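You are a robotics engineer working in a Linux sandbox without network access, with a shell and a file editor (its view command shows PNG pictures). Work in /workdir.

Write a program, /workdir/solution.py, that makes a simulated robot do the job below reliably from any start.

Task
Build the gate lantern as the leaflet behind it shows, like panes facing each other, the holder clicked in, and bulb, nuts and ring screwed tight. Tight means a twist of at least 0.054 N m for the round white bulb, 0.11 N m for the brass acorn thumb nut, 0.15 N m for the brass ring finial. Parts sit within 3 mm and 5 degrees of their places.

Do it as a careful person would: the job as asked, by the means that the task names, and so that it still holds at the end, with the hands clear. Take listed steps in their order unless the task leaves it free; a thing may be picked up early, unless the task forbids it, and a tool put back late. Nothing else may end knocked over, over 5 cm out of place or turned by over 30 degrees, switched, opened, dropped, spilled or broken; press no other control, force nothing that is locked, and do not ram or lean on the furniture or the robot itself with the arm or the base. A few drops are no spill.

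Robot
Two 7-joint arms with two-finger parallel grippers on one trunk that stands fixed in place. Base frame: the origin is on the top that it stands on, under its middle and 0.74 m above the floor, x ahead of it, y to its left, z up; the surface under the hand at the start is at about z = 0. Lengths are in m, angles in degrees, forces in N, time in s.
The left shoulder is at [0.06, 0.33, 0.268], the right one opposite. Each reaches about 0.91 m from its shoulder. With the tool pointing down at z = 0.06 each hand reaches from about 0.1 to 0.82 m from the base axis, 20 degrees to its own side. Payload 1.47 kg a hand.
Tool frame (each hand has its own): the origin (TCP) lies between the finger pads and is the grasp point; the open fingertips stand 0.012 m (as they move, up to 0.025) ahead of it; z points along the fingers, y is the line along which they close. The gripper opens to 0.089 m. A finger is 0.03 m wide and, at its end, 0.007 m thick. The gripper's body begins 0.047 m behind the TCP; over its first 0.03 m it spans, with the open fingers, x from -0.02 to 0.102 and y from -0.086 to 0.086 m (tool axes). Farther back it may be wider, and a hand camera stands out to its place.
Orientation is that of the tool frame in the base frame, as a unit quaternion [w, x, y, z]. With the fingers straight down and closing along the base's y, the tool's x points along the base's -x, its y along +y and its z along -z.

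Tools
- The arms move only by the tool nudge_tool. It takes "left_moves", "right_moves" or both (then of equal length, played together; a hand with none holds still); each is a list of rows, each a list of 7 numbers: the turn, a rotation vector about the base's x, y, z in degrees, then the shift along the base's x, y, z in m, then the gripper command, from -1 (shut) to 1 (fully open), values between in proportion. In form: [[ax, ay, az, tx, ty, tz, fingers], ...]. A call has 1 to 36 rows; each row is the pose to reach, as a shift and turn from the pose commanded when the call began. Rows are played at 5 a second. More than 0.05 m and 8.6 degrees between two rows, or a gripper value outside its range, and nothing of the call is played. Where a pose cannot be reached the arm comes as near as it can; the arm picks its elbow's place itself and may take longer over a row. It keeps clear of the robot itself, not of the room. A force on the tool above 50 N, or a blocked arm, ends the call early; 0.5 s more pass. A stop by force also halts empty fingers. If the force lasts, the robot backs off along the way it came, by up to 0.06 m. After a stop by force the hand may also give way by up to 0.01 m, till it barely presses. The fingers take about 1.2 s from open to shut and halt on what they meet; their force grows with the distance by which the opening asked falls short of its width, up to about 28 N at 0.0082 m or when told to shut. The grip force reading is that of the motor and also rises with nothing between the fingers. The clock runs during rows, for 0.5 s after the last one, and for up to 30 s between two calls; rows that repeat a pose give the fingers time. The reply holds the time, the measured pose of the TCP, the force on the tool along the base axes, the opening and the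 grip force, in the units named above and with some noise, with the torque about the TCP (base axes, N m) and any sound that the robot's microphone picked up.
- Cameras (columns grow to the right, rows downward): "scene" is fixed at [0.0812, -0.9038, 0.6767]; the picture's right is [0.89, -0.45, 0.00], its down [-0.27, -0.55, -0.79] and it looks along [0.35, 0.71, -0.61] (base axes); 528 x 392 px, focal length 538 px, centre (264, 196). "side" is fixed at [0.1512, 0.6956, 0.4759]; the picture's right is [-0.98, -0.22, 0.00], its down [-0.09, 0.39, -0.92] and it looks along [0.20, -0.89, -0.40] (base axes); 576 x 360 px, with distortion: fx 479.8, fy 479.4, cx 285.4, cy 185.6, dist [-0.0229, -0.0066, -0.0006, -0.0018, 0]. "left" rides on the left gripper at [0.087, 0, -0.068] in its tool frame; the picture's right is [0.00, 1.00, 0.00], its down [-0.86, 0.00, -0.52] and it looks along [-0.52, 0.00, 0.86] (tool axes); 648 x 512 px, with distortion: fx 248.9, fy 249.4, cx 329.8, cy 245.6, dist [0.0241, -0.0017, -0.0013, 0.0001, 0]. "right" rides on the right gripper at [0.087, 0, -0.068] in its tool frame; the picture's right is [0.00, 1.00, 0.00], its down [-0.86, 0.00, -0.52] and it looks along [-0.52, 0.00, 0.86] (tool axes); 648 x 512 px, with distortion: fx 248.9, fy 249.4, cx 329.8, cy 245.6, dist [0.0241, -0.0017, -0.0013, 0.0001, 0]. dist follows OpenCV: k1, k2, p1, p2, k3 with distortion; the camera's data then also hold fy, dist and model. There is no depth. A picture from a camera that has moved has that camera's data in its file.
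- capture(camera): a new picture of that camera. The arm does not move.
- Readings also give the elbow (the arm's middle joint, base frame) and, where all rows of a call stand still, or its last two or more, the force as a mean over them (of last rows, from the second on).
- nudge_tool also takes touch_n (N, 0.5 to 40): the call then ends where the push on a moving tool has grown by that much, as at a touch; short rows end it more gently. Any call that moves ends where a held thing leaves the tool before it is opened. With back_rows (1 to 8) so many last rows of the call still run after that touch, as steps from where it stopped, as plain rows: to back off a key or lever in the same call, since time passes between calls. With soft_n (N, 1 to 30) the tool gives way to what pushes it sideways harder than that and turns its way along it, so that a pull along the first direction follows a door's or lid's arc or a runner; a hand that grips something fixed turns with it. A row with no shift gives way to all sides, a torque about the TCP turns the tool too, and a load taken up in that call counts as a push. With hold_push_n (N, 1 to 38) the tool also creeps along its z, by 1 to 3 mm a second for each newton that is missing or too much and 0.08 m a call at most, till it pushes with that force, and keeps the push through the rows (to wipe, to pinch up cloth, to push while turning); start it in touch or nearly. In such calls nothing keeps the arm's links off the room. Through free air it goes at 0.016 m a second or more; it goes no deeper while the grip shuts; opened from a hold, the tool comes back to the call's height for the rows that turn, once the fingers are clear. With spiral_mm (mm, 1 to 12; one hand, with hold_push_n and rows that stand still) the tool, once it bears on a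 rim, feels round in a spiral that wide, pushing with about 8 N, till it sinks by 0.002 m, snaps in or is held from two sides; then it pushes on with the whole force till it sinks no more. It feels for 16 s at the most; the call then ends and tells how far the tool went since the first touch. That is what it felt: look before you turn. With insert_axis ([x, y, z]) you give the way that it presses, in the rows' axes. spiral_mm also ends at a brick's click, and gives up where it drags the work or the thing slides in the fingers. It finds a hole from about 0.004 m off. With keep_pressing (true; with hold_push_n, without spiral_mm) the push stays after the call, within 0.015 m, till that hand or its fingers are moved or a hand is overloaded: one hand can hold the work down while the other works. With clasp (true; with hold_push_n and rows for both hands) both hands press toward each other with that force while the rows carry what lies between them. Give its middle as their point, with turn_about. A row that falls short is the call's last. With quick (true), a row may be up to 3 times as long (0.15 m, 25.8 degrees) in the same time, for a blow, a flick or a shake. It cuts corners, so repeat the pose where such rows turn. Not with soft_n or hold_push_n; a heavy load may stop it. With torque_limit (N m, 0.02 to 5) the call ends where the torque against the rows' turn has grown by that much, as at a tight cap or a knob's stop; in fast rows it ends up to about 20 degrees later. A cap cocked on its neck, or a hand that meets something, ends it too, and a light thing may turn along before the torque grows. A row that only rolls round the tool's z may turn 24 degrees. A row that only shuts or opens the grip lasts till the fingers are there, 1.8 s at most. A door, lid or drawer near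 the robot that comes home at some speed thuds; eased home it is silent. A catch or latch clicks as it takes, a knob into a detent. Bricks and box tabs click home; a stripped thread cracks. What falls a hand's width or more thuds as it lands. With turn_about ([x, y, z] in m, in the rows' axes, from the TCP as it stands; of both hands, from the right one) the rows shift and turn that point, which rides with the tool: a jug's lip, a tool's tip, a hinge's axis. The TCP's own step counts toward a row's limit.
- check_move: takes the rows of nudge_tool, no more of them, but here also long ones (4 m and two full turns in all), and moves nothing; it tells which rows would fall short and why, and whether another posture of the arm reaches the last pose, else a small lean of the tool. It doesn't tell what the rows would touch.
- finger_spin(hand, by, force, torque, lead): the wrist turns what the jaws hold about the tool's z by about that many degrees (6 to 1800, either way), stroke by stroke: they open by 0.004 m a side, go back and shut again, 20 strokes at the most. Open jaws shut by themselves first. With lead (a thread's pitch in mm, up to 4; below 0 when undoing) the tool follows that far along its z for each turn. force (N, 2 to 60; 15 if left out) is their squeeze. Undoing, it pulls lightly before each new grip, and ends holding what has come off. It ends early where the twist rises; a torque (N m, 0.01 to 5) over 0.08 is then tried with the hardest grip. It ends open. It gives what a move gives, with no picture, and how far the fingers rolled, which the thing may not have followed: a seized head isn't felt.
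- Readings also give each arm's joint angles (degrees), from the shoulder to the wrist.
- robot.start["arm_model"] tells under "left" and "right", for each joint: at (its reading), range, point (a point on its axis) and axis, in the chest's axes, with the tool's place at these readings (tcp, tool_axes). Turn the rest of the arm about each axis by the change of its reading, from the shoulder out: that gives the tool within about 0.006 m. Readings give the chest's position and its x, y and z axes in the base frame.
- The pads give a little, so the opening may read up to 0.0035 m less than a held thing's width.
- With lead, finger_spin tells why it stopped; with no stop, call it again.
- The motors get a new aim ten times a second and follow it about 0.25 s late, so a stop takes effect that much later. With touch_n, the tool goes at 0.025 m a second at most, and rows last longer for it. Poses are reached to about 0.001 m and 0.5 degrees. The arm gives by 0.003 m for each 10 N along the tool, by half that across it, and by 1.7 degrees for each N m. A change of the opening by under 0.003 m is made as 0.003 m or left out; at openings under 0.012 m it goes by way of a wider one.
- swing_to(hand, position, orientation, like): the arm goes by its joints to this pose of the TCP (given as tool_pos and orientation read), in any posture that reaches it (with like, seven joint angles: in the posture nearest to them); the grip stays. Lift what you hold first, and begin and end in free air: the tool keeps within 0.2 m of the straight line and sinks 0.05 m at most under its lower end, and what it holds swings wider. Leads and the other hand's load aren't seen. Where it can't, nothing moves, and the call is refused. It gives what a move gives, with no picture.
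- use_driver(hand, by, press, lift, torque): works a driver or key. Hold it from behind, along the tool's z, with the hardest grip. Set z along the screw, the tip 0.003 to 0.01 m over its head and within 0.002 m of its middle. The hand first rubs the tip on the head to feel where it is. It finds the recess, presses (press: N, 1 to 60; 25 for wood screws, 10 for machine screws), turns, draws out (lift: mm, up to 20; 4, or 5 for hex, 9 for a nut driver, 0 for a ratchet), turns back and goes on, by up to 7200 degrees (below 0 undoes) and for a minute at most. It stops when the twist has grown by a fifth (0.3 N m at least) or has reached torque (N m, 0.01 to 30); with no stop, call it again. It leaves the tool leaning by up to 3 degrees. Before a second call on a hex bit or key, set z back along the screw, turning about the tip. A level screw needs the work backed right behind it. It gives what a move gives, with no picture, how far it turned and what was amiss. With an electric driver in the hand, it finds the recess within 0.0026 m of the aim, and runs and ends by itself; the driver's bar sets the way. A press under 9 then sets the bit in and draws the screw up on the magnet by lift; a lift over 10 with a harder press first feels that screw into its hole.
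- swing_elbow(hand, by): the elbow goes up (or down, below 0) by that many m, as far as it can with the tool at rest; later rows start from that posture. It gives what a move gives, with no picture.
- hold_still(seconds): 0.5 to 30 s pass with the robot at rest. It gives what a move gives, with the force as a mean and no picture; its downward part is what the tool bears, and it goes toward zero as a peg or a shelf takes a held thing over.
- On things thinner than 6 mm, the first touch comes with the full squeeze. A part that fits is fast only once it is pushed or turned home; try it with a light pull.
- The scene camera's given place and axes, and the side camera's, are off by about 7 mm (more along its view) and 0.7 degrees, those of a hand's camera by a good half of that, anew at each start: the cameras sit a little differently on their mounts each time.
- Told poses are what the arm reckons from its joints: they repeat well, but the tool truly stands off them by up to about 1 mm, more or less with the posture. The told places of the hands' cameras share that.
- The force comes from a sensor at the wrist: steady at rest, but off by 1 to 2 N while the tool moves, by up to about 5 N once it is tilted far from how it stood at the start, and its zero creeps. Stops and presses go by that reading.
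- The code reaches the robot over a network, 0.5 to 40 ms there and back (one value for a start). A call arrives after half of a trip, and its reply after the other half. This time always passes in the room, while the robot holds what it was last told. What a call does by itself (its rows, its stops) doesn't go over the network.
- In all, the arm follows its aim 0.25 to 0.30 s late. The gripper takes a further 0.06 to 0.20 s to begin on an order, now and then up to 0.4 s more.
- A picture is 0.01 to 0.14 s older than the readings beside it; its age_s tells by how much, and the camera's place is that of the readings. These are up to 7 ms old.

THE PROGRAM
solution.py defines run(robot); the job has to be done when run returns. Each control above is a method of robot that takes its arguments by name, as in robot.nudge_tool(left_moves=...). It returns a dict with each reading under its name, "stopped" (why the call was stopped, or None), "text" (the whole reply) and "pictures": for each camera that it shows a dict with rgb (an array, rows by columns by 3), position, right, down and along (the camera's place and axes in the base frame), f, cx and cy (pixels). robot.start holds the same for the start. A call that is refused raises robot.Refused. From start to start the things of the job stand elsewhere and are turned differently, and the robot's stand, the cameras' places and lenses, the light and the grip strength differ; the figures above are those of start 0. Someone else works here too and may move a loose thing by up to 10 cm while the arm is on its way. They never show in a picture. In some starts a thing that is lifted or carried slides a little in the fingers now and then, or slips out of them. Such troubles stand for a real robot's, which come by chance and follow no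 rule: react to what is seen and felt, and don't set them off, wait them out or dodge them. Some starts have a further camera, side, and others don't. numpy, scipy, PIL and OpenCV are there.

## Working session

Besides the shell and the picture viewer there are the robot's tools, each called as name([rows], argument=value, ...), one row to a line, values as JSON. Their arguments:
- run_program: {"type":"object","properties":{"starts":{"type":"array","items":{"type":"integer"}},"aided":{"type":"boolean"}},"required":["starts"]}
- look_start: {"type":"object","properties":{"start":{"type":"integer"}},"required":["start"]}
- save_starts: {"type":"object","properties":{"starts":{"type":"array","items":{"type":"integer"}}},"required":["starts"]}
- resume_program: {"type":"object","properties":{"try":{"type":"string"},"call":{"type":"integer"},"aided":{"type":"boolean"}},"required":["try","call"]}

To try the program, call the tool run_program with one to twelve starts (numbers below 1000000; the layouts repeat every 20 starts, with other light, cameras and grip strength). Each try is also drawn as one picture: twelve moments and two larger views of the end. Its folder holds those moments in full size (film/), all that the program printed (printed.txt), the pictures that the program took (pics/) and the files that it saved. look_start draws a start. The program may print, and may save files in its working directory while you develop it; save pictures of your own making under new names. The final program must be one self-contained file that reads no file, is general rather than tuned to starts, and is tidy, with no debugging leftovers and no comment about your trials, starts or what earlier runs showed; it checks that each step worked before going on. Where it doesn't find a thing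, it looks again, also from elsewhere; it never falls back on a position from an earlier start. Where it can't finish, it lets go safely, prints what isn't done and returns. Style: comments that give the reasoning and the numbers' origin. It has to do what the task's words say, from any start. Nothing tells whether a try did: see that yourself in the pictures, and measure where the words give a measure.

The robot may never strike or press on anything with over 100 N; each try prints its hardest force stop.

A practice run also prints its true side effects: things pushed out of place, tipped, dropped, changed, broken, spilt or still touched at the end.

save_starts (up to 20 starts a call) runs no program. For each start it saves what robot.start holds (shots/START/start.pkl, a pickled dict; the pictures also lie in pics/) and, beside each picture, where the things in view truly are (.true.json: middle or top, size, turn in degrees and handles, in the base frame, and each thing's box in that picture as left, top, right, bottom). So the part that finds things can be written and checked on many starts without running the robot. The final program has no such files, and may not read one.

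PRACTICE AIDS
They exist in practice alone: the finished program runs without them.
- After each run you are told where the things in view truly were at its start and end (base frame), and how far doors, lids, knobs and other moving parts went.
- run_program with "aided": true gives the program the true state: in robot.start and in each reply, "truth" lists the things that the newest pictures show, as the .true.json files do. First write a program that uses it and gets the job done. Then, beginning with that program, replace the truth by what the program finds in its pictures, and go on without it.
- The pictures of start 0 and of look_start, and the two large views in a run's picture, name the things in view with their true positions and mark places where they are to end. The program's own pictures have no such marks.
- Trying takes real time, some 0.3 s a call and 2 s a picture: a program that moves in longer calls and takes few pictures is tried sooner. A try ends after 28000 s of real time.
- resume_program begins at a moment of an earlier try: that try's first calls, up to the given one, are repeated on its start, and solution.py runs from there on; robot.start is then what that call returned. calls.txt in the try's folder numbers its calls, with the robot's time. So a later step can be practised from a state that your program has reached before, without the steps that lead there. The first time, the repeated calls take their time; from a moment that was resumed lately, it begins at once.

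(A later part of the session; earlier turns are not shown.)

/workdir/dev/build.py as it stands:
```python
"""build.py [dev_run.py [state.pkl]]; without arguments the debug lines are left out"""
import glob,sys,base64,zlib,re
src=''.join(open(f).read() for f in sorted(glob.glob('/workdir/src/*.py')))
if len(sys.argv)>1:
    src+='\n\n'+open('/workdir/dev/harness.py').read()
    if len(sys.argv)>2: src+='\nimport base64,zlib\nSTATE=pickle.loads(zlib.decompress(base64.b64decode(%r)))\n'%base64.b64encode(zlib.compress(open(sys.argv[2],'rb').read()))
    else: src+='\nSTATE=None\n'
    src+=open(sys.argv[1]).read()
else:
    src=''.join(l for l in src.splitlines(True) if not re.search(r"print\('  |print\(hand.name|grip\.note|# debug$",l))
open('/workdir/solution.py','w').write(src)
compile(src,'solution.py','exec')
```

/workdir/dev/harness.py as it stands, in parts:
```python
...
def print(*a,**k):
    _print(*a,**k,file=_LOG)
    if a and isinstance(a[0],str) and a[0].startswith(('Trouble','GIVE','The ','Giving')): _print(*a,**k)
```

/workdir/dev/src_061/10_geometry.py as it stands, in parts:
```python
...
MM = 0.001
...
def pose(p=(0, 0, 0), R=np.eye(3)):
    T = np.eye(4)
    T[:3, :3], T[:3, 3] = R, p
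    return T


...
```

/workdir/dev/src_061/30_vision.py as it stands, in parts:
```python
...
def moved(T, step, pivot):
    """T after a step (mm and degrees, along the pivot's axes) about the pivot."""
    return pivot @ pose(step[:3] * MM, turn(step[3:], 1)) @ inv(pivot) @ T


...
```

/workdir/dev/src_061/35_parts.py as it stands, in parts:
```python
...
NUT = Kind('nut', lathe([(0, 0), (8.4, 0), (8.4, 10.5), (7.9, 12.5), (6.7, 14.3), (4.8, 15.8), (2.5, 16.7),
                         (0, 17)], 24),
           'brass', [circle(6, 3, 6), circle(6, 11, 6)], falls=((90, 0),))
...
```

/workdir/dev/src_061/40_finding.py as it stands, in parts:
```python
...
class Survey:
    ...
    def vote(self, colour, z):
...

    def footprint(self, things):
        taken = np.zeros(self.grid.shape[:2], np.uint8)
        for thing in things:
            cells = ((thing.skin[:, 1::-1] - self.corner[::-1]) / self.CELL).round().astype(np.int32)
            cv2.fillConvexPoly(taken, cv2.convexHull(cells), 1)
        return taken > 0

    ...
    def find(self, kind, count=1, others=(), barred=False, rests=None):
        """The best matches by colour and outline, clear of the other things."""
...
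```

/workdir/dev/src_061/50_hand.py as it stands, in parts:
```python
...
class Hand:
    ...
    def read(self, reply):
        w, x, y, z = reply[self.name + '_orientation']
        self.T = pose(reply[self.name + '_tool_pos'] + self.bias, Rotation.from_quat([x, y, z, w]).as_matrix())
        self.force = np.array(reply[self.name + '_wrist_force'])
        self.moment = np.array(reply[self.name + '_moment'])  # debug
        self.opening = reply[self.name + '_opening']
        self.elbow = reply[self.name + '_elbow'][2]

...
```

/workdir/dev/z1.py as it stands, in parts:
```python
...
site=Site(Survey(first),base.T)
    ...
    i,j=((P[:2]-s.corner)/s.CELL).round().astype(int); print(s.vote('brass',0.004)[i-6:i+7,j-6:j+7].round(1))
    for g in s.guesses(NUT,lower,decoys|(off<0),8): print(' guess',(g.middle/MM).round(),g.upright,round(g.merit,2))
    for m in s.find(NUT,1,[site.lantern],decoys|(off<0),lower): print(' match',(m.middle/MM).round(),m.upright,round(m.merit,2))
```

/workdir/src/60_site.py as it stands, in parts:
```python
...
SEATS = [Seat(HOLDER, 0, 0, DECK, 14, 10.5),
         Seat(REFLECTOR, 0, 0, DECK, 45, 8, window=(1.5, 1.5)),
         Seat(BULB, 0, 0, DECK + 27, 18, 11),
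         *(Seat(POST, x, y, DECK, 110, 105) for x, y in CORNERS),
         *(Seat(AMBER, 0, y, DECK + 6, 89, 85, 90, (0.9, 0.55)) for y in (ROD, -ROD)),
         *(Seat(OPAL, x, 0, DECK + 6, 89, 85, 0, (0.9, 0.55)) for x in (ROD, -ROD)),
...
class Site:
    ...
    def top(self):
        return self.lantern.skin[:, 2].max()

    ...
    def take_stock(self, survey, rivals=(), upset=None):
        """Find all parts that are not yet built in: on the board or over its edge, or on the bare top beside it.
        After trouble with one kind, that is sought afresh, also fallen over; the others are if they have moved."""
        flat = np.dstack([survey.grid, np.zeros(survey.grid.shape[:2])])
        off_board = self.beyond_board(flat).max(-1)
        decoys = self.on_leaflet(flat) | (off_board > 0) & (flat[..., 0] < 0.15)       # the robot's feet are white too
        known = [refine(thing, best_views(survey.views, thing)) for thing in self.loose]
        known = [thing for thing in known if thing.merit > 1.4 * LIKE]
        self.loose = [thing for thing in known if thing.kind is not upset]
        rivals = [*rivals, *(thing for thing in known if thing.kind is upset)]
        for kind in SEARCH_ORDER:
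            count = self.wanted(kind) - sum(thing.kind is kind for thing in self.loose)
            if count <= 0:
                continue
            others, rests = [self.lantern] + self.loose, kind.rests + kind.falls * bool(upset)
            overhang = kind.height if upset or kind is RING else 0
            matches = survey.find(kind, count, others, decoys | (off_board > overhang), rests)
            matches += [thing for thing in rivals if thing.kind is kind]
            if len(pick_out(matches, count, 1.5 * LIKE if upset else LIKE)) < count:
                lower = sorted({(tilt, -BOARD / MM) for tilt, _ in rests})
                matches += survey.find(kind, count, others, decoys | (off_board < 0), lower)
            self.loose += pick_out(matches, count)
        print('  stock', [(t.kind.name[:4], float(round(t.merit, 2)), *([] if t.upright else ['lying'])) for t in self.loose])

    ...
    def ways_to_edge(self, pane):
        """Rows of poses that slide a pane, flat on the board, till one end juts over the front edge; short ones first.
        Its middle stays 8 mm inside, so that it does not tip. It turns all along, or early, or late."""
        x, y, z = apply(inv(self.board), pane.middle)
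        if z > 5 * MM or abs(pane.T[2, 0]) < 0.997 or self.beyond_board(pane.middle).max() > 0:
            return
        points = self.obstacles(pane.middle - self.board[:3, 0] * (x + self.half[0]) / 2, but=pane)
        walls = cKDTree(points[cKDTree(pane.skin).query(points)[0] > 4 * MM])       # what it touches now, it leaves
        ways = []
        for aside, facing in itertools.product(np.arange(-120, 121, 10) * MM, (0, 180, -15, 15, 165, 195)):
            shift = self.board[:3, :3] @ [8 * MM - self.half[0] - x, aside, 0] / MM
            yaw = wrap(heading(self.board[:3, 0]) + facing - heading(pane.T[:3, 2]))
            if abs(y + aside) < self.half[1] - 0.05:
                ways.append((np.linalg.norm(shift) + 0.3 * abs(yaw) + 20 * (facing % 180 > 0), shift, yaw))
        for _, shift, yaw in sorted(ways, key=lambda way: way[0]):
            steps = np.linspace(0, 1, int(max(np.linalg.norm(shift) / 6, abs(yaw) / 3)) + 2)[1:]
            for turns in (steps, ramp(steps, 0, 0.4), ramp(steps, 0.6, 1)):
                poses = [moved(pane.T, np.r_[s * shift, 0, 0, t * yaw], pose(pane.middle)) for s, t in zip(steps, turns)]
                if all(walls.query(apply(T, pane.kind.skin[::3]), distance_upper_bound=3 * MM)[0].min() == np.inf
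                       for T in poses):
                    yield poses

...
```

```bash
cd /workdir; python - <<'E'
import re
p='src/40_finding.py'; s=open(p).read()
s=s.replace('''    def footprint(self, things):
''','''    def tape(self):
        """Where yellow tape marks the bare top. It has the tint of brass, but runs on for longer than any such part."""
        yellow = self.vote('brass', 0) > 0.4
        return np.any([ndimage.binary_opening(yellow, np.ones(run)) for run in ((25, 1), (1, 25))], 0)

    def footprint(self, things):
''')
open(p,'w').write(s)
p='src/60_site.py'; s=open(p).read()
s=s.replace('''                matches += survey.find(kind, count, others, decoys | (off_board < 0), lower)
''','''                tape = kind.colour == 'brass' and survey.tape()
                matches += survey.find(kind, count, others, decoys | (off_board < 0) | tape, lower)
''')
s=s.replace('''                poses = [moved(pane.T, np.r_[s * shift, 0, 0, t * yaw], pose(pane.middle)) for s, t in zip(steps, turns)]
''','''                poses = [moved(pane.T, np.r_[s * shift, 0, 0, t * yaw], pose(pane.middle))
                         for s, t in zip(steps, turns)]
''')
open(p,'w').write(s)
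E
cd dev; sed -e 's/decoys|(off<0)/decoys|(off<0)|s.tape()/g' -e "s/; print(s.vote('brass'.*//" -e 's/    print(v.n,v.hand,v.eye.*/    pass/' z1.py > z3.py; cat >> z3.py <<'E'
    cv2.imwrite('/workdir/v/z3.png',np.uint8(255*np.dstack([s.tape(),s.vote('brass',0),off<0])).repeat(2,0).repeat(2,1))
    site.filled={q:q.T for q in SEATS[:15]}; site.loose=[]; site.take_stock(s,upset=NUT); print([(t.kind.name,(t.middle/MM).round(),t.upright) for t in site.loose])
E
time PYTHONPATH=.:$PYTHONPATH python z3.py
```

```text
[(5, 'right'), (7, 'right'), (10, 'right'), (12, 'right'), (15, 'right'), (18, 'left'), (21, 'left'), (23, 'left'), (26, 'left'), (28, 'left'), (32, 'left'), (35, 'left'), (37, 'left'), (40, 'left'), (45, 'right'), (48, 'right'), (50, 'right'), (53, 'right')]
[ 0.37099997 -0.05500006  0.012     ] [0.15899997 0.36099994] 0.0
[(0, -12.0), (90, -12.0)]
 guess [ 366. -442.    8.] True 0.75
 guess [ 184. -516.    8.] True 0.58
 guess [330. 362.   8.] True 0.54
 guess [362. 362.   8.] True 0.44
 guess [ 390. -430.    8.] True 0.4
 guess [380. 362.   8.] True 0.39
 guess [ 380. -424.    8.] True 0.38
 guess [370. 424.   8.] True 0.36
 guess [374. 364.   8.] False 0.93
 guess [330. 362.   8.] False 0.91
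 guess [ 368. -446.    8.] False 0.83
 guess [ 182. -516.    8.] False 0.7
 guess [ 384. -420.    8.] False 0.47
 guess [ 218. -490.    8.] False 0.45
 guess [ 168. -490.    8.] False 0.41
 guess [382. 426.   8.] False 0.41
 match [ 184. -518.    8.] True 0.57
 match [374. 364.   8.] False 0.22
 match [ 183. -515.    8.] False 0.51
 match [327. 357.   9.] False 0.13
 match [ 361. -446.    8.] False 0.29
  stock [('roof', 0.6), ('rain', 0.75), ('ring', 0.53, 'lying'), ('nut', 0.57)]
[('roof', array([ 470., -220.,   46.]), True), ('rain disc', array([ 340., -347.,   27.]), True), ('ring finial', array([ 377., -434.,   12.]), False), ('nut', array([ 184., -518.,    8.]), True)]
[(0, -12.0), (90, -12.0)]
 guess [ 366. -444.    8.] True 0.7
 guess [330. 358.   8.] True 0.59
 guess [ 184. -516.    8.] True 0.5
 guess [ 386. -424.    8.] True 0.4
 guess [380. 360.   8.] True 0.4
 guess [ 262. -490.    8.] True 0.37
 guess [ 274. -490.    8.] True 0.37
 guess [ 298. -490.    8.] True 0.34
 guess [330. 362.   8.] False 0.92
 guess [ 364. -444.    8.] False 0.77
 guess [374. 360.   8.] False 0.68
 guess [ 184. -516.    8.] False 0.54
 guess [ 268. -494.    8.] False 0.51
 guess [ 242. -494.    8.] False 0.49
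 guess [ 242. -490.    8.] False 0.49
 guess [ 230. -494.    8.] False 0.49
 match [ 184. -517.    8.] True 0.45
 match [332. 362.   8.] False 0.23
 match [ 187. -512.    8.] False 0.34
 match [ 358. -443.    8.] False 0.21
 match [330. 365.   8.] True 0.2
  stock [('roof', 0.63), ('rain', 0.78), ('ring', 0.46, 'lying'), ('nut', 0.45)]
[('roof', array([ 469., -220.,   46.]), True), ('rain disc', array([ 340., -347.,   27.]), True), ('ring finial', array([ 376., -435.,   11.]), False), ('nut', array([ 184., -517.,    8.]), True)]
real	0m20.852s
user	0m21.574s
sys	0m0.452s
```

```bash
cd /workdir; python dev/build.py; awk 'length>120 {print FNR": "length}' solution.py; (cd dev; PYTHONPATH=.:$PYTHONPATH python unused.py 2>&1 | tail -5); grep -n "print(" solution.py; python -m pyflakes solution.py 2>&1 | head; cp solution.py dev/final_063.py; cp -r src dev/src_063
```

```text
once: ['__add__']
undefined {'touch'}
653:    def footprint(self, things):
694:        barred = self.footprint(others) | barred
1161:        guesses = [self.lantern, *survey.guesses(kind, kind.rests, survey.footprint([]), 3)]
1932:                print(f'Trouble: {trouble}.')
1942:        print('The lantern is built.')
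1945:        print(f'Giving up, as {trouble}. Not fitted:', ', '.join(seat.kind.name for seat in SEATS if seat not in done))
1949:        print(f'The hands could not be cleared: {trouble}.')
python3.13: No module named pyflakes
```

run_program(starts=[130,131,132,133,134,135,136,137,138,139])

```text
start 130: the program ran to its end; ended at 1442 s after 714 calls; force stops 0; side effects: none; picture: runs/063_start130/film.png
truly, at the start (base frame, m): silver cone reflector middle [0.335, 0.08, 0.032], turned -90.0 degrees; grooved corner post middle [0.255, 0.155, 0.06], turned -90.0 degrees; amber pane middle [0.255, 0.245, 0.056], turned -90.0 degrees; grooved corner post middle [0.325, 0.155, 0.06], turned -90.0 degrees; opal pane middle [0.325, 0.245, 0.056], turned -90.0 degrees; grooved corner post middle [0.395, 0.155, 0.06], turned -90.0 degrees; amber pane middle [0.395, 0.245, 0.056], turned -90.0 degrees; grooved corner post middle [0.465, 0.155, 0.06], turned -90.0 degrees; opal pane middle [0.465, 0.245, 0.056], turned -90.0 degrees; square top frame middle [0.345, -0.22, 0.031], turned -90.0 degrees; copper lantern roof middle [0.47, -0.22, 0.047], turned -90.0 degrees; black rain disc middle [0.34, -0.345, 0.027], turned -90.0 degrees; ivory lamp holder middle [0.253, 0.082, 0.025], turned -179.0 degrees; round white bulb middle [0.415, 0.075, 0.049], turned -90.0 degrees; brass acorn thumb nut middle [0.245, -0.18, 0.021], turned -90.0 degrees; brass acorn thumb nut middle [0.23, -0.222, 0.021], turned -176.0 degrees
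truly, at the end (base frame, m): silver cone reflector middle [0.349, -0.054, 0.05], turned -60.0 degrees; grooved corner post middle [0.395, -0.008, 0.077], turned 179.0 degrees; amber pane middle [0.349, -0.008, 0.08], turned 0.0 degrees; grooved corner post middle [0.395, -0.101, 0.077], turned -90.0 degrees; opal pane middle [0.395, -0.055, 0.08], turned -90.0 degrees; grooved corner post middle [0.304, -0.101, 0.077], turned -180.0 degrees; amber pane middle [0.349, -0.101, 0.08], turned 0.0 degrees; grooved corner post middle [0.303, -0.008, 0.077], turned -178.0 degrees; opal pane middle [0.304, -0.055, 0.08], turned -90.0 degrees; square top frame middle [0.35, -0.054, 0.128], turned 179.0 degrees; copper lantern roof middle [0.35, -0.054, 0.159], turned -92.0 degrees; black rain disc middle [0.351, -0.054, 0.182], turned -62.0 degrees; ivory lamp holder middle [0.349, -0.055, 0.053], turned 73.0 degrees; round white bulb middle [0.349, -0.055, 0.094], turned 50.0 degrees; brass acorn thumb nut middle [0.303, -0.101, 0.14], turned -78.0 degrees; brass acorn thumb nut middle [0.395, -0.009, 0.14], turned -85.0 degrees
Trouble: the lamp holder is not where it was.
Trouble: the opal pane slipped out of the fingers.
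The lantern is built.

start 131: the program ran to its end; ended at 1440 s after 723 calls; force stops 0; side effects: none; picture: runs/063_start131/film.png
truly, at the start (base frame, m): silver cone reflector middle [0.48, -0.087, 0.032], turned -130.0 degrees; grooved corner post middle [0.255, 0.155, 0.06], turned -90.0 degrees; amber pane middle [0.255, 0.245, 0.056], turned -90.0 degrees; grooved corner post middle [0.325, 0.155, 0.06], turned -90.0 degrees; opal pane middle [0.325, 0.245, 0.056], turned -90.0 degrees; grooved corner post middle [0.395, 0.155, 0.06], turned -90.0 degrees; amber pane middle [0.395, 0.245, 0.056], turned -90.0 degrees; grooved corner post middle [0.465, 0.155, 0.06], turned -90.0 degrees; opal pane middle [0.465, 0.245, 0.056], turned -90.0 degrees; square top frame middle [0.345, -0.22, 0.031], turned -90.0 degrees; copper lantern roof middle [0.47, -0.22, 0.047], turned -90.0 degrees; black rain disc middle [0.34, -0.345, 0.027], turned -90.0 degrees; ivory lamp holder middle [0.27, 0.058, 0.025], turned 178.0 degrees; round white bulb middle [0.42, 0.04, 0.028], turned 21.0 degrees; brass acorn thumb nut middle [0.245, -0.18, 0.021], turned -90.0 degrees; brass acorn thumb nut middle [0.245, -0.235, 0.021], turned -90.0 degrees
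truly, at the end (base frame, m): silver cone reflector middle [0.348, -0.055, 0.05], turned -114.0 degrees; grooved corner post middle [0.394, -0.009, 0.077], turned 180.0 degrees; amber pane middle [0.348, -0.008, 0.08], turned 0.0 degrees; grooved corner post middle [0.394, -0.102, 0.077], turned -90.0 degrees; opal pane middle [0.394, -0.056, 0.08], turned -90.0 degrees; grooved corner post middle [0.302, -0.101, 0.077], turned -180.0 degrees; amber pane middle [0.349, -0.102, 0.08], turned 0.0 degrees; grooved corner post middle [0.302, -0.009, 0.077], turned -180.0 degrees; opal pane middle [0.302, -0.054, 0.08], turned -90.0 degrees; square top frame middle [0.349, -0.054, 0.128], turned 180.0 degrees; copper lantern roof middle [0.349, -0.054, 0.159], turned -91.0 degrees; black rain disc middle [0.35, -0.053, 0.182], turned -61.0 degrees; ivory lamp holder middle [0.348, -0.055, 0.053], turned 111.0 degrees; round white bulb middle [0.347, -0.055, 0.094], turned -65.0 degrees; brass acorn thumb nut middle [0.302, -0.009, 0.14], turned 175.0 degrees; brass acorn thumb nut middle [0.394, -0.009, 0.14], turned 81.0 degrees
Trouble: the nut is not where it was.
Trouble: the roof slipped out of the fingers.
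The lantern is built.

start 132: the program ran to its end; ended at 1285 s after 617 calls; force stops 0; side effects: none; picture: runs/063_start132/film.png
truly, at the start (base frame, m): silver cone reflector middle [0.423, -0.066, 0.032], turned -79.0 degrees; grooved corner post middle [0.205, 0.105, 0.06], turned -90.0 degrees; amber pane middle [0.205, 0.195, 0.056], turned -90.0 degrees; grooved corner post middle [0.275, 0.105, 0.06], turned -90.0 degrees; opal pane middle [0.275, 0.195, 0.056], turned -90.0 degrees; grooved corner post middle [0.345, 0.105, 0.06], turned -90.0 degrees; amber pane middle [0.345, 0.195, 0.056], turned -90.0 degrees; grooved corner post middle [0.415, 0.105, 0.06], turned -90.0 degrees; opal pane middle [0.415, 0.195, 0.056], turned -90.0 degrees; square top frame middle [0.295, -0.27, 0.031], turned -90.0 degrees; copper lantern roof middle [0.42, -0.27, 0.047], turned -90.0 degrees; black rain disc middle [0.29, -0.395, 0.027], turned -90.0 degrees; ivory lamp holder middle [0.222, 0.026, 0.025], turned 175.0 degrees; round white bulb middle [0.365, 0.025, 0.049], turned -90.0 degrees; brass acorn thumb nut middle [0.195, -0.23, 0.021], turned -90.0 degrees; brass acorn thumb nut middle [0.195, -0.285, 0.021], turned -90.0 degrees
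truly, at the end (base frame, m): silver cone reflector middle [0.299, -0.106, 0.05], turned -169.0 degrees; grooved corner post middle [0.345, -0.059, 0.077], turned -89.0 degrees; amber pane middle [0.299, -0.06, 0.08], turned 0.0 degrees; grooved corner post middle [0.345, -0.152, 0.077], turned -90.0 degrees; opal pane middle [0.345, -0.105, 0.08], turned -90.0 degrees; grooved corner post middle [0.252, -0.152, 0.077], turned 179.0 degrees; amber pane middle [0.299, -0.152, 0.08], turned 0.0 degrees; grooved corner post middle [0.253, -0.06, 0.077], turned 179.0 degrees; opal pane middle [0.253, -0.106, 0.08], turned -90.0 degrees; square top frame middle [0.299, -0.106, 0.128], turned 179.0 degrees; copper lantern roof middle [0.299, -0.106, 0.159], turned -92.0 degrees; black rain disc middle [0.3, -0.107, 0.182], turned -62.0 degrees; ivory lamp holder middle [0.299, -0.106, 0.053], turned 100.0 degrees; round white bulb middle [0.299, -0.106, 0.094], turned 64.0 degrees; brass acorn thumb nut middle [0.253, -0.151, 0.14], turned -9.0 degrees; brass acorn thumb nut middle [0.345, -0.152, 0.14], turned 66.0 degrees
The lantern is built.

start 133: the program ran to its end; ended at 1286 s after 634 calls; force stops 0; side effects: none; picture: runs/063_start133/film.png
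truly, at the start (base frame, m): silver cone reflector middle [0.335, 0.08, 0.032], turned -90.0 degrees; grooved corner post middle [0.255, 0.155, 0.06], turned -90.0 degrees; amber pane middle [0.255, 0.245, 0.056], turned -90.0 degrees; grooved corner post middle [0.325, 0.155, 0.06], turned -90.0 degrees; opal pane middle [0.325, 0.245, 0.056], turned -90.0 degrees; grooved corner post middle [0.395, 0.155, 0.06], turned -90.0 degrees; amber pane middle [0.395, 0.245, 0.056], turned -90.0 degrees; grooved corner post middle [0.465, 0.155, 0.06], turned -90.0 degrees; opal pane middle [0.465, 0.245, 0.056], turned -90.0 degrees; square top frame middle [0.345, -0.22, 0.031], turned -90.0 degrees; copper lantern roof middle [0.47, -0.22, 0.047], turned -90.0 degrees; black rain disc middle [0.34, -0.345, 0.027], turned -90.0 degrees; ivory lamp holder middle [0.255, 0.07, 0.035], turned -90.0 degrees; round white bulb middle [0.415, 0.075, 0.049], turned -90.0 degrees; brass acorn thumb nut middle [0.245, -0.18, 0.021], turned -90.0 degrees; brass acorn thumb nut middle [0.245, -0.235, 0.021], turned -90.0 degrees
truly, at the end (base frame, m): silver cone reflector middle [0.349, -0.055, 0.05], turned -134.0 degrees; grooved corner post middle [0.395, -0.009, 0.077], turned 178.0 degrees; amber pane middle [0.349, -0.009, 0.08], turned 0.0 degrees; grooved corner post middle [0.395, -0.1, 0.077], turned -89.0 degrees; opal pane middle [0.394, -0.054, 0.08], turned -90.0 degrees; grooved corner post middle [0.303, -0.101, 0.077], turned 178.0 degrees; amber pane middle [0.349, -0.1, 0.08], turned 1.0 degrees; grooved corner post middle [0.303, -0.008, 0.077], turned -180.0 degrees; opal pane middle [0.304, -0.054, 0.08], turned -90.0 degrees; square top frame middle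 [0.349, -0.055, 0.128], turned -180.0 degrees; copper lantern roof middle [0.349, -0.055, 0.159], turned -91.0 degrees; black rain disc middle [0.348, -0.055, 0.182], turned -61.0 degrees; ivory lamp holder middle [0.349, -0.055, 0.054], turned -92.0 degrees; round white bulb middle [0.349, -0.055, 0.095], turned 54.0 degrees; brass acorn thumb nut middle [0.303, -0.009, 0.14], turned 38.0 degrees; brass acorn thumb nut middle [0.395, -0.101, 0.14], turned 73.0 degrees
Trouble: the fingers did not close on the nut.
The lantern is built.

start 134: the program ran to its end; ended at 1215 s after 593 calls; force stops 0; side effects: none; picture: runs/063_start134/film.png
truly, at the start (base frame, m): silver cone reflector middle [0.335, 0.18, 0.032], turned -90.0 degrees; grooved corner post middle [0.255, 0.255, 0.06], turned -90.0 degrees; amber pane middle [0.255, 0.345, 0.056], turned -90.0 degrees; grooved corner post middle [0.325, 0.255, 0.06], turned -90.0 degrees; opal pane middle [0.325, 0.345, 0.056], turned -90.0 degrees; grooved corner post middle [0.395, 0.255, 0.06], turned -90.0 degrees; amber pane middle [0.395, 0.345, 0.056], turned -90.0 degrees; grooved corner post middle [0.465, 0.255, 0.06], turned -90.0 degrees; opal pane middle [0.465, 0.345, 0.056], turned -90.0 degrees; square top frame middle [0.345, -0.12, 0.031], turned -90.0 degrees; copper lantern roof middle [0.47, -0.12, 0.047], turned -90.0 degrees; black rain disc middle [0.34, -0.245, 0.027], turned -90.0 degrees; ivory lamp holder middle [0.255, 0.17, 0.035], turned -90.0 degrees; round white bulb middle [0.415, 0.175, 0.049], turned -90.0 degrees; brass acorn thumb nut middle [0.245, -0.08, 0.021], turned -90.0 degrees; brass acorn thumb nut middle [0.245, -0.135, 0.021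], turned -90.0 degrees
truly, at the end (base frame, m): silver cone reflector middle [0.35, 0.045, 0.05], turned -71.0 degrees; grooved corner post middle [0.396, 0.091, 0.077], turned -87.0 degrees; amber pane middle [0.35, 0.091, 0.08], turned 0.0 degrees; grooved corner post middle [0.396, -0.001, 0.077], turned -90.0 degrees; opal pane middle [0.397, 0.045, 0.08], turned 90.0 degrees; grooved corner post middle [0.303, -0.001, 0.077], turned 179.0 degrees; amber pane middle [0.349, -0.001, 0.08], turned 180.0 degrees; grooved corner post middle [0.304, 0.092, 0.077], turned -89.0 degrees; opal pane middle [0.304, 0.046, 0.08], turned 90.0 degrees; square top frame middle [0.351, 0.046, 0.128], turned 180.0 degrees; copper lantern roof middle [0.351, 0.046, 0.159], turned -1.0 degrees; black rain disc middle [0.35, 0.046, 0.182], turned -61.0 degrees; ivory lamp holder middle [0.35, 0.045, 0.053], turned -16.0 degrees; round white bulb middle [0.35, 0.045, 0.094], turned 49.0 degrees; brass acorn thumb nut middle [0.396, -0.001, 0.14], turned -8.0 degrees; brass acorn thumb nut middle [0.304, -0.001, 0.14], turned 5.0 degrees
The lantern is built.

start 135: the program ran to its end; ended at 1365 s after 684 calls; force stops 0; side effects: none; picture: runs/063_start135/film.png
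truly, at the start (base frame, m): silver cone reflector middle [0.285, 0.13, 0.032], turned -90.0 degrees; grooved corner post middle [0.205, 0.205, 0.06], turned -90.0 degrees; amber pane middle [0.205, 0.295, 0.056], turned -90.0 degrees; grooved corner post middle [0.275, 0.205, 0.06], turned -90.0 degrees; opal pane middle [0.275, 0.295, 0.056], turned -90.0 degrees; grooved corner post middle [0.345, 0.205, 0.06], turned -90.0 degrees; amber pane middle [0.345, 0.295, 0.056], turned -90.0 degrees; grooved corner post middle [0.415, 0.205, 0.06], turned -90.0 degrees; opal pane middle [0.415, 0.295, 0.056], turned -90.0 degrees; square top frame middle [0.295, -0.17, 0.031], turned -90.0 degrees; copper lantern roof middle [0.42, -0.17, 0.047], turned -90.0 degrees; black rain disc middle [0.29, -0.295, 0.027], turned -90.0 degrees; ivory lamp holder middle [0.205, 0.12, 0.035], turned -90.0 degrees; round white bulb middle [0.365, 0.125, 0.049], turned -90.0 degrees; brass acorn thumb nut middle [0.195, -0.13, 0.021], turned -90.0 degrees; brass acorn thumb nut middle [0.195, -0.185, 0.021], turned -90.0 degrees
truly, at the end (base frame, m): silver cone reflector middle [0.299, -0.004, 0.05], turned -90.0 degrees; grooved corner post middle [0.344, 0.042, 0.077], turned -90.0 degrees; amber pane middle [0.299, 0.041, 0.08], turned 0.0 degrees; grooved corner post middle [0.345, -0.05, 0.077], turned -179.0 degrees; opal pane middle [0.344, -0.004, 0.08], turned -90.0 degrees; grooved corner post middle [0.252, -0.05, 0.077], turned -179.0 degrees; amber pane middle [0.299, -0.051, 0.08], turned 0.0 degrees; grooved corner post middle [0.252, 0.042, 0.077], turned 178.0 degrees; opal pane middle [0.252, -0.004, 0.08], turned -90.0 degrees; square top frame middle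 [0.299, -0.003, 0.128], turned -90.0 degrees; copper lantern roof middle [0.299, -0.003, 0.159], turned -91.0 degrees; black rain disc middle [0.298, -0.003, 0.182], turned -47.0 degrees; ivory lamp holder middle [0.299, -0.004, 0.053], turned -63.0 degrees; round white bulb middle [0.299, -0.004, 0.094], turned 54.0 degrees; brass acorn thumb nut middle [0.253, -0.05, 0.14], turned -25.0 degrees; brass acorn thumb nut middle [0.345, -0.05, 0.14], turned -5.0 degrees
Trouble: the nut slipped out of the fingers.
Trouble: the ring finial slipped out of the fingers.
The lantern is built.

start 136: the program ran to its end; ended at 1338 s after 661 calls; force stops 0; side effects: none; picture: runs/063_start136/film.png
truly, at the start (base frame, m): silver cone reflector middle [0.335, 0.08, 0.032], turned -90.0 degrees; grooved corner post middle [0.255, 0.155, 0.06], turned -90.0 degrees; amber pane middle [0.255, 0.245, 0.056], turned -90.0 degrees; grooved corner post middle [0.325, 0.155, 0.06], turned -90.0 degrees; opal pane middle [0.325, 0.245, 0.056], turned -90.0 degrees; grooved corner post middle [0.395, 0.155, 0.06], turned -90.0 degrees; amber pane middle [0.395, 0.245, 0.056], turned -90.0 degrees; grooved corner post middle [0.465, 0.155, 0.06], turned -90.0 degrees; opal pane middle [0.465, 0.245, 0.056], turned -90.0 degrees; square top frame middle [0.345, -0.22, 0.031], turned -90.0 degrees; copper lantern roof middle [0.474, -0.25, 0.047], turned 94.0 degrees; black rain disc middle [0.34, -0.345, 0.027], turned -90.0 degrees; ivory lamp holder middle [0.266, 0.075, 0.025], turned 86.0 degrees; round white bulb middle [0.415, 0.075, 0.049], turned -90.0 degrees; brass acorn thumb nut middle [0.245, -0.18, 0.021], turned -90.0 degrees;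 brass acorn thumb nut middle [0.245, -0.235, 0.021], turned -90.0 degrees
truly, at the end (base frame, m): silver cone reflector middle [0.35, -0.054, 0.05], turned -165.0 degrees; grooved corner post middle [0.395, -0.009, 0.077], turned 180.0 degrees; amber pane middle [0.349, -0.009, 0.08], turned 0.0 degrees; grooved corner post middle [0.395, -0.101, 0.077], turned -90.0 degrees; opal pane middle [0.394, -0.056, 0.08], turned -90.0 degrees; grooved corner post middle [0.303, -0.101, 0.077], turned 180.0 degrees; amber pane middle [0.349, -0.102, 0.08], turned 0.0 degrees; grooved corner post middle [0.304, -0.009, 0.077], turned 180.0 degrees; opal pane middle [0.303, -0.055, 0.08], turned -91.0 degrees; square top frame middle [0.349, -0.054, 0.128], turned -90.0 degrees; copper lantern roof middle [0.349, -0.054, 0.159], turned 88.0 degrees; black rain disc middle [0.349, -0.054, 0.182], turned -62.0 degrees; ivory lamp holder middle [0.35, -0.055, 0.053], turned 93.0 degrees; round white bulb middle [0.35, -0.055, 0.094], turned 53.0 degrees; brass acorn thumb nut middle [0.303, -0.101, 0.14], turned -61.0 degrees; brass acorn thumb nut middle [0.396, -0.009, 0.14], turned 40.0 degrees
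Trouble: the reflector is not where it was.
The lantern is built.

start 137: the program ran to its end; ended at 1347 s after 662 calls; force stops 0; side effects: none; picture: runs/063_start137/film.png
truly, at the start (base frame, m): silver cone reflector middle [0.285, -0.02, 0.032], turned -90.0 degrees; grooved corner post middle [0.205, 0.055, 0.06], turned -90.0 degrees; amber pane middle [0.205, 0.145, 0.056], turned -90.0 degrees; grooved corner post middle [0.275, 0.055, 0.06], turned -90.0 degrees; opal pane middle [0.275, 0.145, 0.056], turned -90.0 degrees; grooved corner post middle [0.345, 0.055, 0.06], turned -90.0 degrees; amber pane middle [0.345, 0.145, 0.056], turned -90.0 degrees; grooved corner post middle [0.415, 0.055, 0.06], turned -90.0 degrees; opal pane middle [0.415, 0.145, 0.056], turned -90.0 degrees; square top frame middle [0.295, -0.32, 0.031], turned -90.0 degrees; copper lantern roof middle [0.42, -0.32, 0.047], turned -90.0 degrees; black rain disc middle [0.29, -0.445, 0.027], turned -90.0 degrees; ivory lamp holder middle [0.221, -0.05, 0.025], turned 169.0 degrees; round white bulb middle [0.365, -0.025, 0.049], turned -90.0 degrees; brass acorn thumb nut middle [0.195, -0.28, 0.021], turned -90.0 degrees; brass acorn thumb nut middle [0.195, -0.335, 0.021], turned -90.0 degrees
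truly, at the end (base frame, m): silver cone reflector middle [0.3, -0.154, 0.05], turned -120.0 degrees; grooved corner post middle [0.347, -0.109, 0.077], turned -90.0 degrees; amber pane middle [0.3, -0.108, 0.08], turned -1.0 degrees; grooved corner post middle [0.347, -0.2, 0.077], turned -91.0 degrees; opal pane middle [0.347, -0.154, 0.08], turned -90.0 degrees; grooved corner post middle [0.254, -0.2, 0.077], turned -180.0 degrees; amber pane middle [0.299, -0.2, 0.08], turned 0.0 degrees; grooved corner post middle [0.254, -0.108, 0.077], turned -178.0 degrees; opal pane middle [0.255, -0.153, 0.08], turned -90.0 degrees; square top frame middle [0.3, -0.154, 0.128], turned -91.0 degrees; copper lantern roof middle [0.3, -0.154, 0.159], turned -2.0 degrees; black rain disc middle [0.3, -0.153, 0.182], turned -62.0 degrees; ivory lamp holder middle [0.3, -0.154, 0.053], turned 97.0 degrees; round white bulb middle [0.3, -0.154, 0.094], turned 71.0 degrees; brass acorn thumb nut middle [0.347, -0.109, 0.14], turned 38.0 degrees; brass acorn thumb nut middle [0.346, -0.201, 0.14], turned 62.0 degrees
The lantern is built.

start 138: the program ran to its end; ended at 1908 s after 1007 calls; force stops 0; side effects: none; picture: runs/063_start138/film.png
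truly, at the start (base frame, m): silver cone reflector middle [0.488, 0.091, 0.032], turned -178.0 degrees; grooved corner post middle [0.255, 0.205, 0.06], turned -90.0 degrees; amber pane middle [0.255, 0.295, 0.056], turned -90.0 degrees; grooved corner post middle [0.325, 0.205, 0.06], turned -90.0 degrees; opal pane middle [0.325, 0.295, 0.056], turned -90.0 degrees; grooved corner post middle [0.395, 0.205, 0.06], turned -90.0 degrees; amber pane middle [0.395, 0.295, 0.056], turned -90.0 degrees; grooved corner post middle [0.465, 0.205, 0.06], turned -90.0 degrees; opal pane middle [0.465, 0.295, 0.056], turned -90.0 degrees; square top frame middle [0.345, -0.17, 0.031], turned -90.0 degrees; copper lantern roof middle [0.47, -0.17, 0.047], turned -90.0 degrees; black rain disc middle [0.34, -0.295, 0.027], turned -90.0 degrees; ivory lamp holder middle [0.255, 0.12, 0.035], turned -90.0 degrees; round white bulb middle [0.415, 0.125, 0.049], turned -90.0 degrees; brass acorn thumb nut middle [0.245, -0.13, 0.021], turned -90.0 degrees; brass acorn thumb nut middle [0.245, -0.185, 0.021], turned -90.0 degrees
truly, at the end (base frame, m): silver cone reflector middle [0.349, -0.005, 0.05], turned 78.0 degrees; grooved corner post middle [0.395, 0.041, 0.077], turned -93.0 degrees; amber pane middle [0.349, 0.042, 0.08], turned 0.0 degrees; grooved corner post middle [0.394, -0.051, 0.077], turned 179.0 degrees; opal pane middle [0.394, -0.005, 0.08], turned -90.0 degrees; grooved corner post middle [0.303, -0.05, 0.077], turned -180.0 degrees; amber pane middle [0.349, -0.05, 0.08], turned 0.0 degrees; grooved corner post middle [0.303, 0.042, 0.077], turned 180.0 degrees; opal pane middle [0.303, -0.004, 0.08], turned -90.0 degrees; square top frame middle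 [0.35, -0.005, 0.128], turned 180.0 degrees; copper lantern roof middle [0.35, -0.005, 0.159], turned -1.0 degrees; black rain disc middle [0.35, -0.005, 0.182], turned -61.0 degrees; ivory lamp holder middle [0.349, -0.005, 0.053], turned -91.0 degrees; round white bulb middle [0.349, -0.005, 0.094], turned 34.0 degrees; brass acorn thumb nut middle [0.395, 0.041, 0.14], turned 13.0 degrees; brass acorn thumb nut middle [0.303, -0.051, 0.14], turned -9.0 degrees
Trouble: the nut slipped out of the fingers.
Trouble: the nut finds no way in.
Trouble: the nut is not where it was.
The lantern is built.

start 139: the program ran to its end; ended at 1247 s after 600 calls; force stops 0; side effects: none; picture: runs/063_start139/film.png
truly, at the start (base frame, m): silver cone reflector middle [0.471, -0.073, 0.032], turned -167.0 degrees; grooved corner post middle [0.255, 0.155, 0.06], turned -90.0 degrees; amber pane middle [0.255, 0.245, 0.056], turned -90.0 degrees; grooved corner post middle [0.325, 0.155, 0.06], turned -90.0 degrees; opal pane middle [0.325, 0.245, 0.056], turned -90.0 degrees; grooved corner post middle [0.395, 0.155, 0.06], turned -90.0 degrees; amber pane middle [0.395, 0.245, 0.056], turned -90.0 degrees; grooved corner post middle [0.465, 0.155, 0.06], turned -90.0 degrees; opal pane middle [0.465, 0.245, 0.056], turned -90.0 degrees; square top frame middle [0.345, -0.22, 0.031], turned -90.0 degrees; copper lantern roof middle [0.47, -0.22, 0.047], turned -90.0 degrees; black rain disc middle [0.34, -0.345, 0.027], turned -90.0 degrees; ivory lamp holder middle [0.265, 0.079, 0.025], turned -159.0 degrees; round white bulb middle [0.415, 0.075, 0.049], turned -90.0 degrees; brass acorn thumb nut middle [0.245, -0.18, 0.021], turned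 -90.0 degrees; brass acorn thumb nut middle [0.245, -0.235, 0.021], turned -90.0 degrees
truly, at the end (base frame, m): silver cone reflector middle [0.35, -0.056, 0.05], turned -152.0 degrees; grooved corner post middle [0.396, -0.009, 0.077], turned -180.0 degrees; amber pane middle [0.349, -0.008, 0.08], turned 0.0 degrees; grooved corner post middle [0.395, -0.102, 0.077], turned -90.0 degrees; opal pane middle [0.396, -0.056, 0.08], turned -90.0 degrees; grooved corner post middle [0.303, -0.102, 0.077], turned -180.0 degrees; amber pane middle [0.348, -0.102, 0.08], turned 0.0 degrees; grooved corner post middle [0.303, -0.009, 0.077], turned 180.0 degrees; opal pane middle [0.302, -0.056, 0.08], turned -90.0 degrees; square top frame middle [0.35, -0.056, 0.128], turned 179.0 degrees; copper lantern roof middle [0.35, -0.056, 0.159], turned -92.0 degrees; black rain disc middle [0.35, -0.057, 0.182], turned -31.0 degrees; ivory lamp holder middle [0.35, -0.056, 0.053], turned 103.0 degrees; round white bulb middle [0.349, -0.056, 0.094], turned 52.0 degrees; brass acorn thumb nut middle [0.304, -0.009, 0.14], turned 12.0 degrees; brass acorn thumb nut middle [0.395, -0.102, 0.14], turned 67.0 degrees
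The lantern is built.
```

```bash
cd /workdir; cmp solution.py dev/final_063.py && cmp solution.py runs/063_start130/solution.py && echo same; cat dev/v1.py; cd dev; PYTHONPATH=.:$PYTHONPATH python v1.py '063_*'; ls ../runs/063_start130/film
```

```text
same
import glob,cv2,numpy as np,sys
ims=[]
for r in sorted(glob.glob('/workdir/runs/'+sys.argv[1])):
    f=sorted(glob.glob(r+'/pics/*.png'),key=lambda f:int(f.split('/')[-1].split('_')[0]))[-1]
    im=cv2.imread(f); h,w=im.shape[:2]; c=im[110:430,170:490]; c=(255*(c/255)**0.75).astype(np.uint8)
    cv2.putText(c,r[-3:],(5,20),0,0.7,(0,255,255),2); ims.append(c)
while len(ims)%5: ims.append(ims[0]*0)
cv2.imwrite('/workdir/v/ends.png',np.vstack([np.hstack(ims[k:k+5]) for k in range(0,len(ims),5)]))
00_0s.png
01_42s.png
02_119s.png
03_171s.png
04_243s.png
05_340s.png
06_526s.png
07_724s.png
08_892s.png
09_1043s.png
10_1289s.png
11_1442s.png
```

View /workdir/v/ends.png

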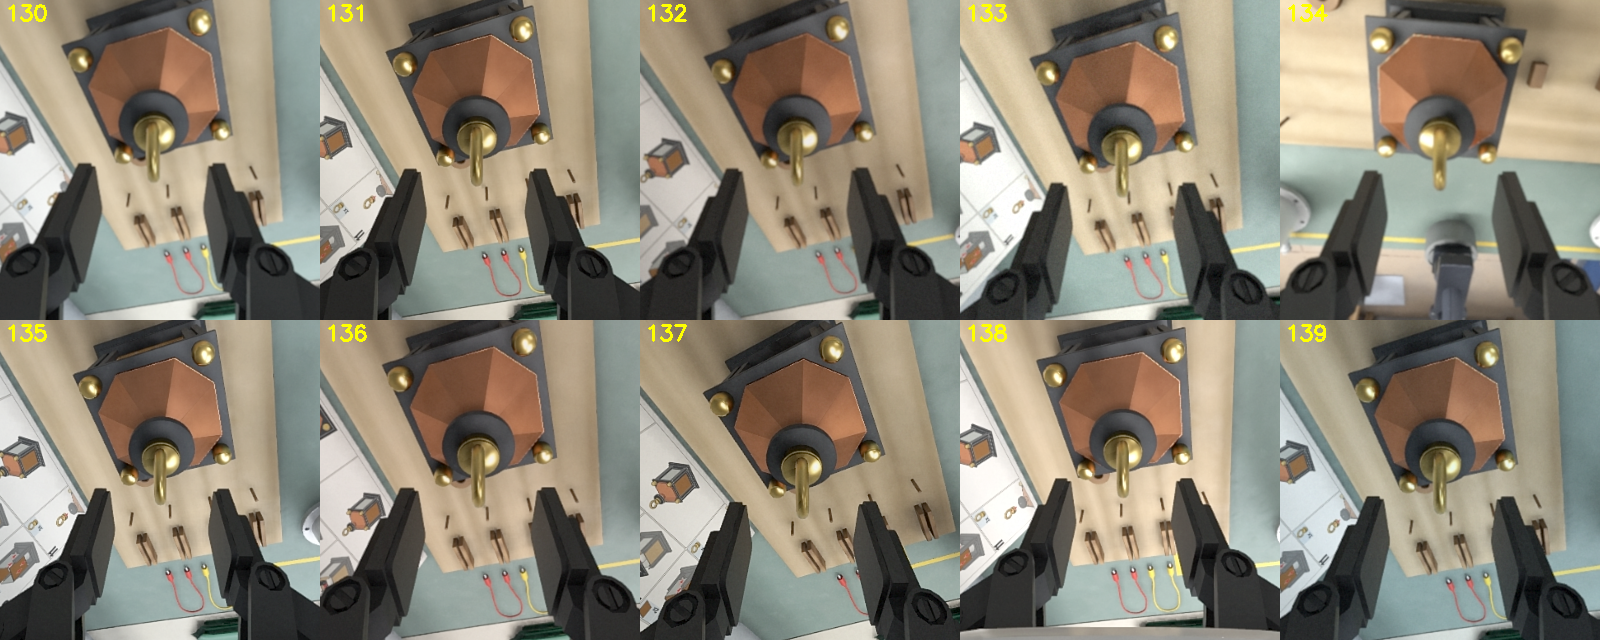

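View /workdir/runs/063_start138/film.png

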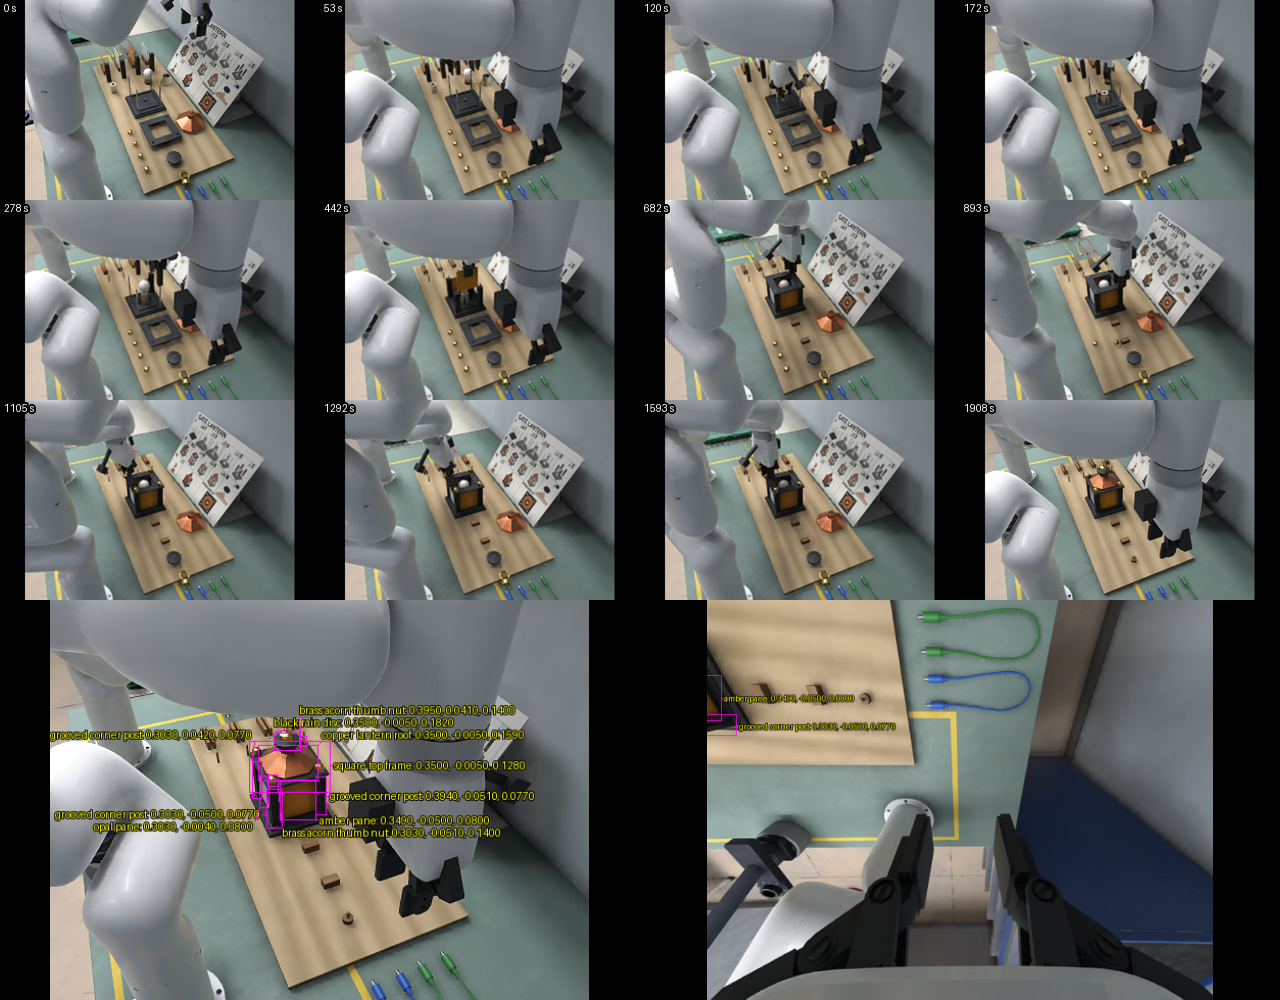

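```bash
cd /workdir; grep -nEi "open\(|pickle|truth|debug|trial|start [0-9]|earlier run|\.note|TODO" solution.py; sed -n 1,32p solution.py; wc -l solution.py
```

```text
1400:        self.site.note_carriers(survey)
"""Builds the gate lantern: holder, reflector, bulb, posts, panes, top frame, nuts, roof, rain disc, ring finial.

All looking is done with the hand cameras. Colour tells roughly where a part is; a model of its outline, fitted to
the pictures' edges, tells its pose to about a millimetre. Each part is seen again just before it is taken, in the
fingers over its guide, and in its place. Touch finds the way in, and the twist at the wrist tells when a thread is
tight. After any trouble the hands are cleared, the work top is looked over anew, and the step is begun again.

Poses are 4 x 4 matrices in the base frame, in metres; angles are in degrees. Shapes are given in millimetres.
"""
import copy
import itertools
from contextlib import contextmanager
from functools import cached_property, lru_cache

import cv2
import numpy as np
from scipy import ndimage
from scipy.optimize import least_squares
from scipy.spatial import cKDTree
from scipy.spatial.transform import Rotation

MM = 0.001
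X, Y, Z = np.eye(3)


# ---------------------------------------------------------------- poses

def turn(axis, degrees):
    return Rotation.from_rotvec(np.asarray(axis, float) * degrees, degrees=True).as_matrix()


def pose(p=(0, 0, 0), R=np.eye(3)):
1949 solution.py
```

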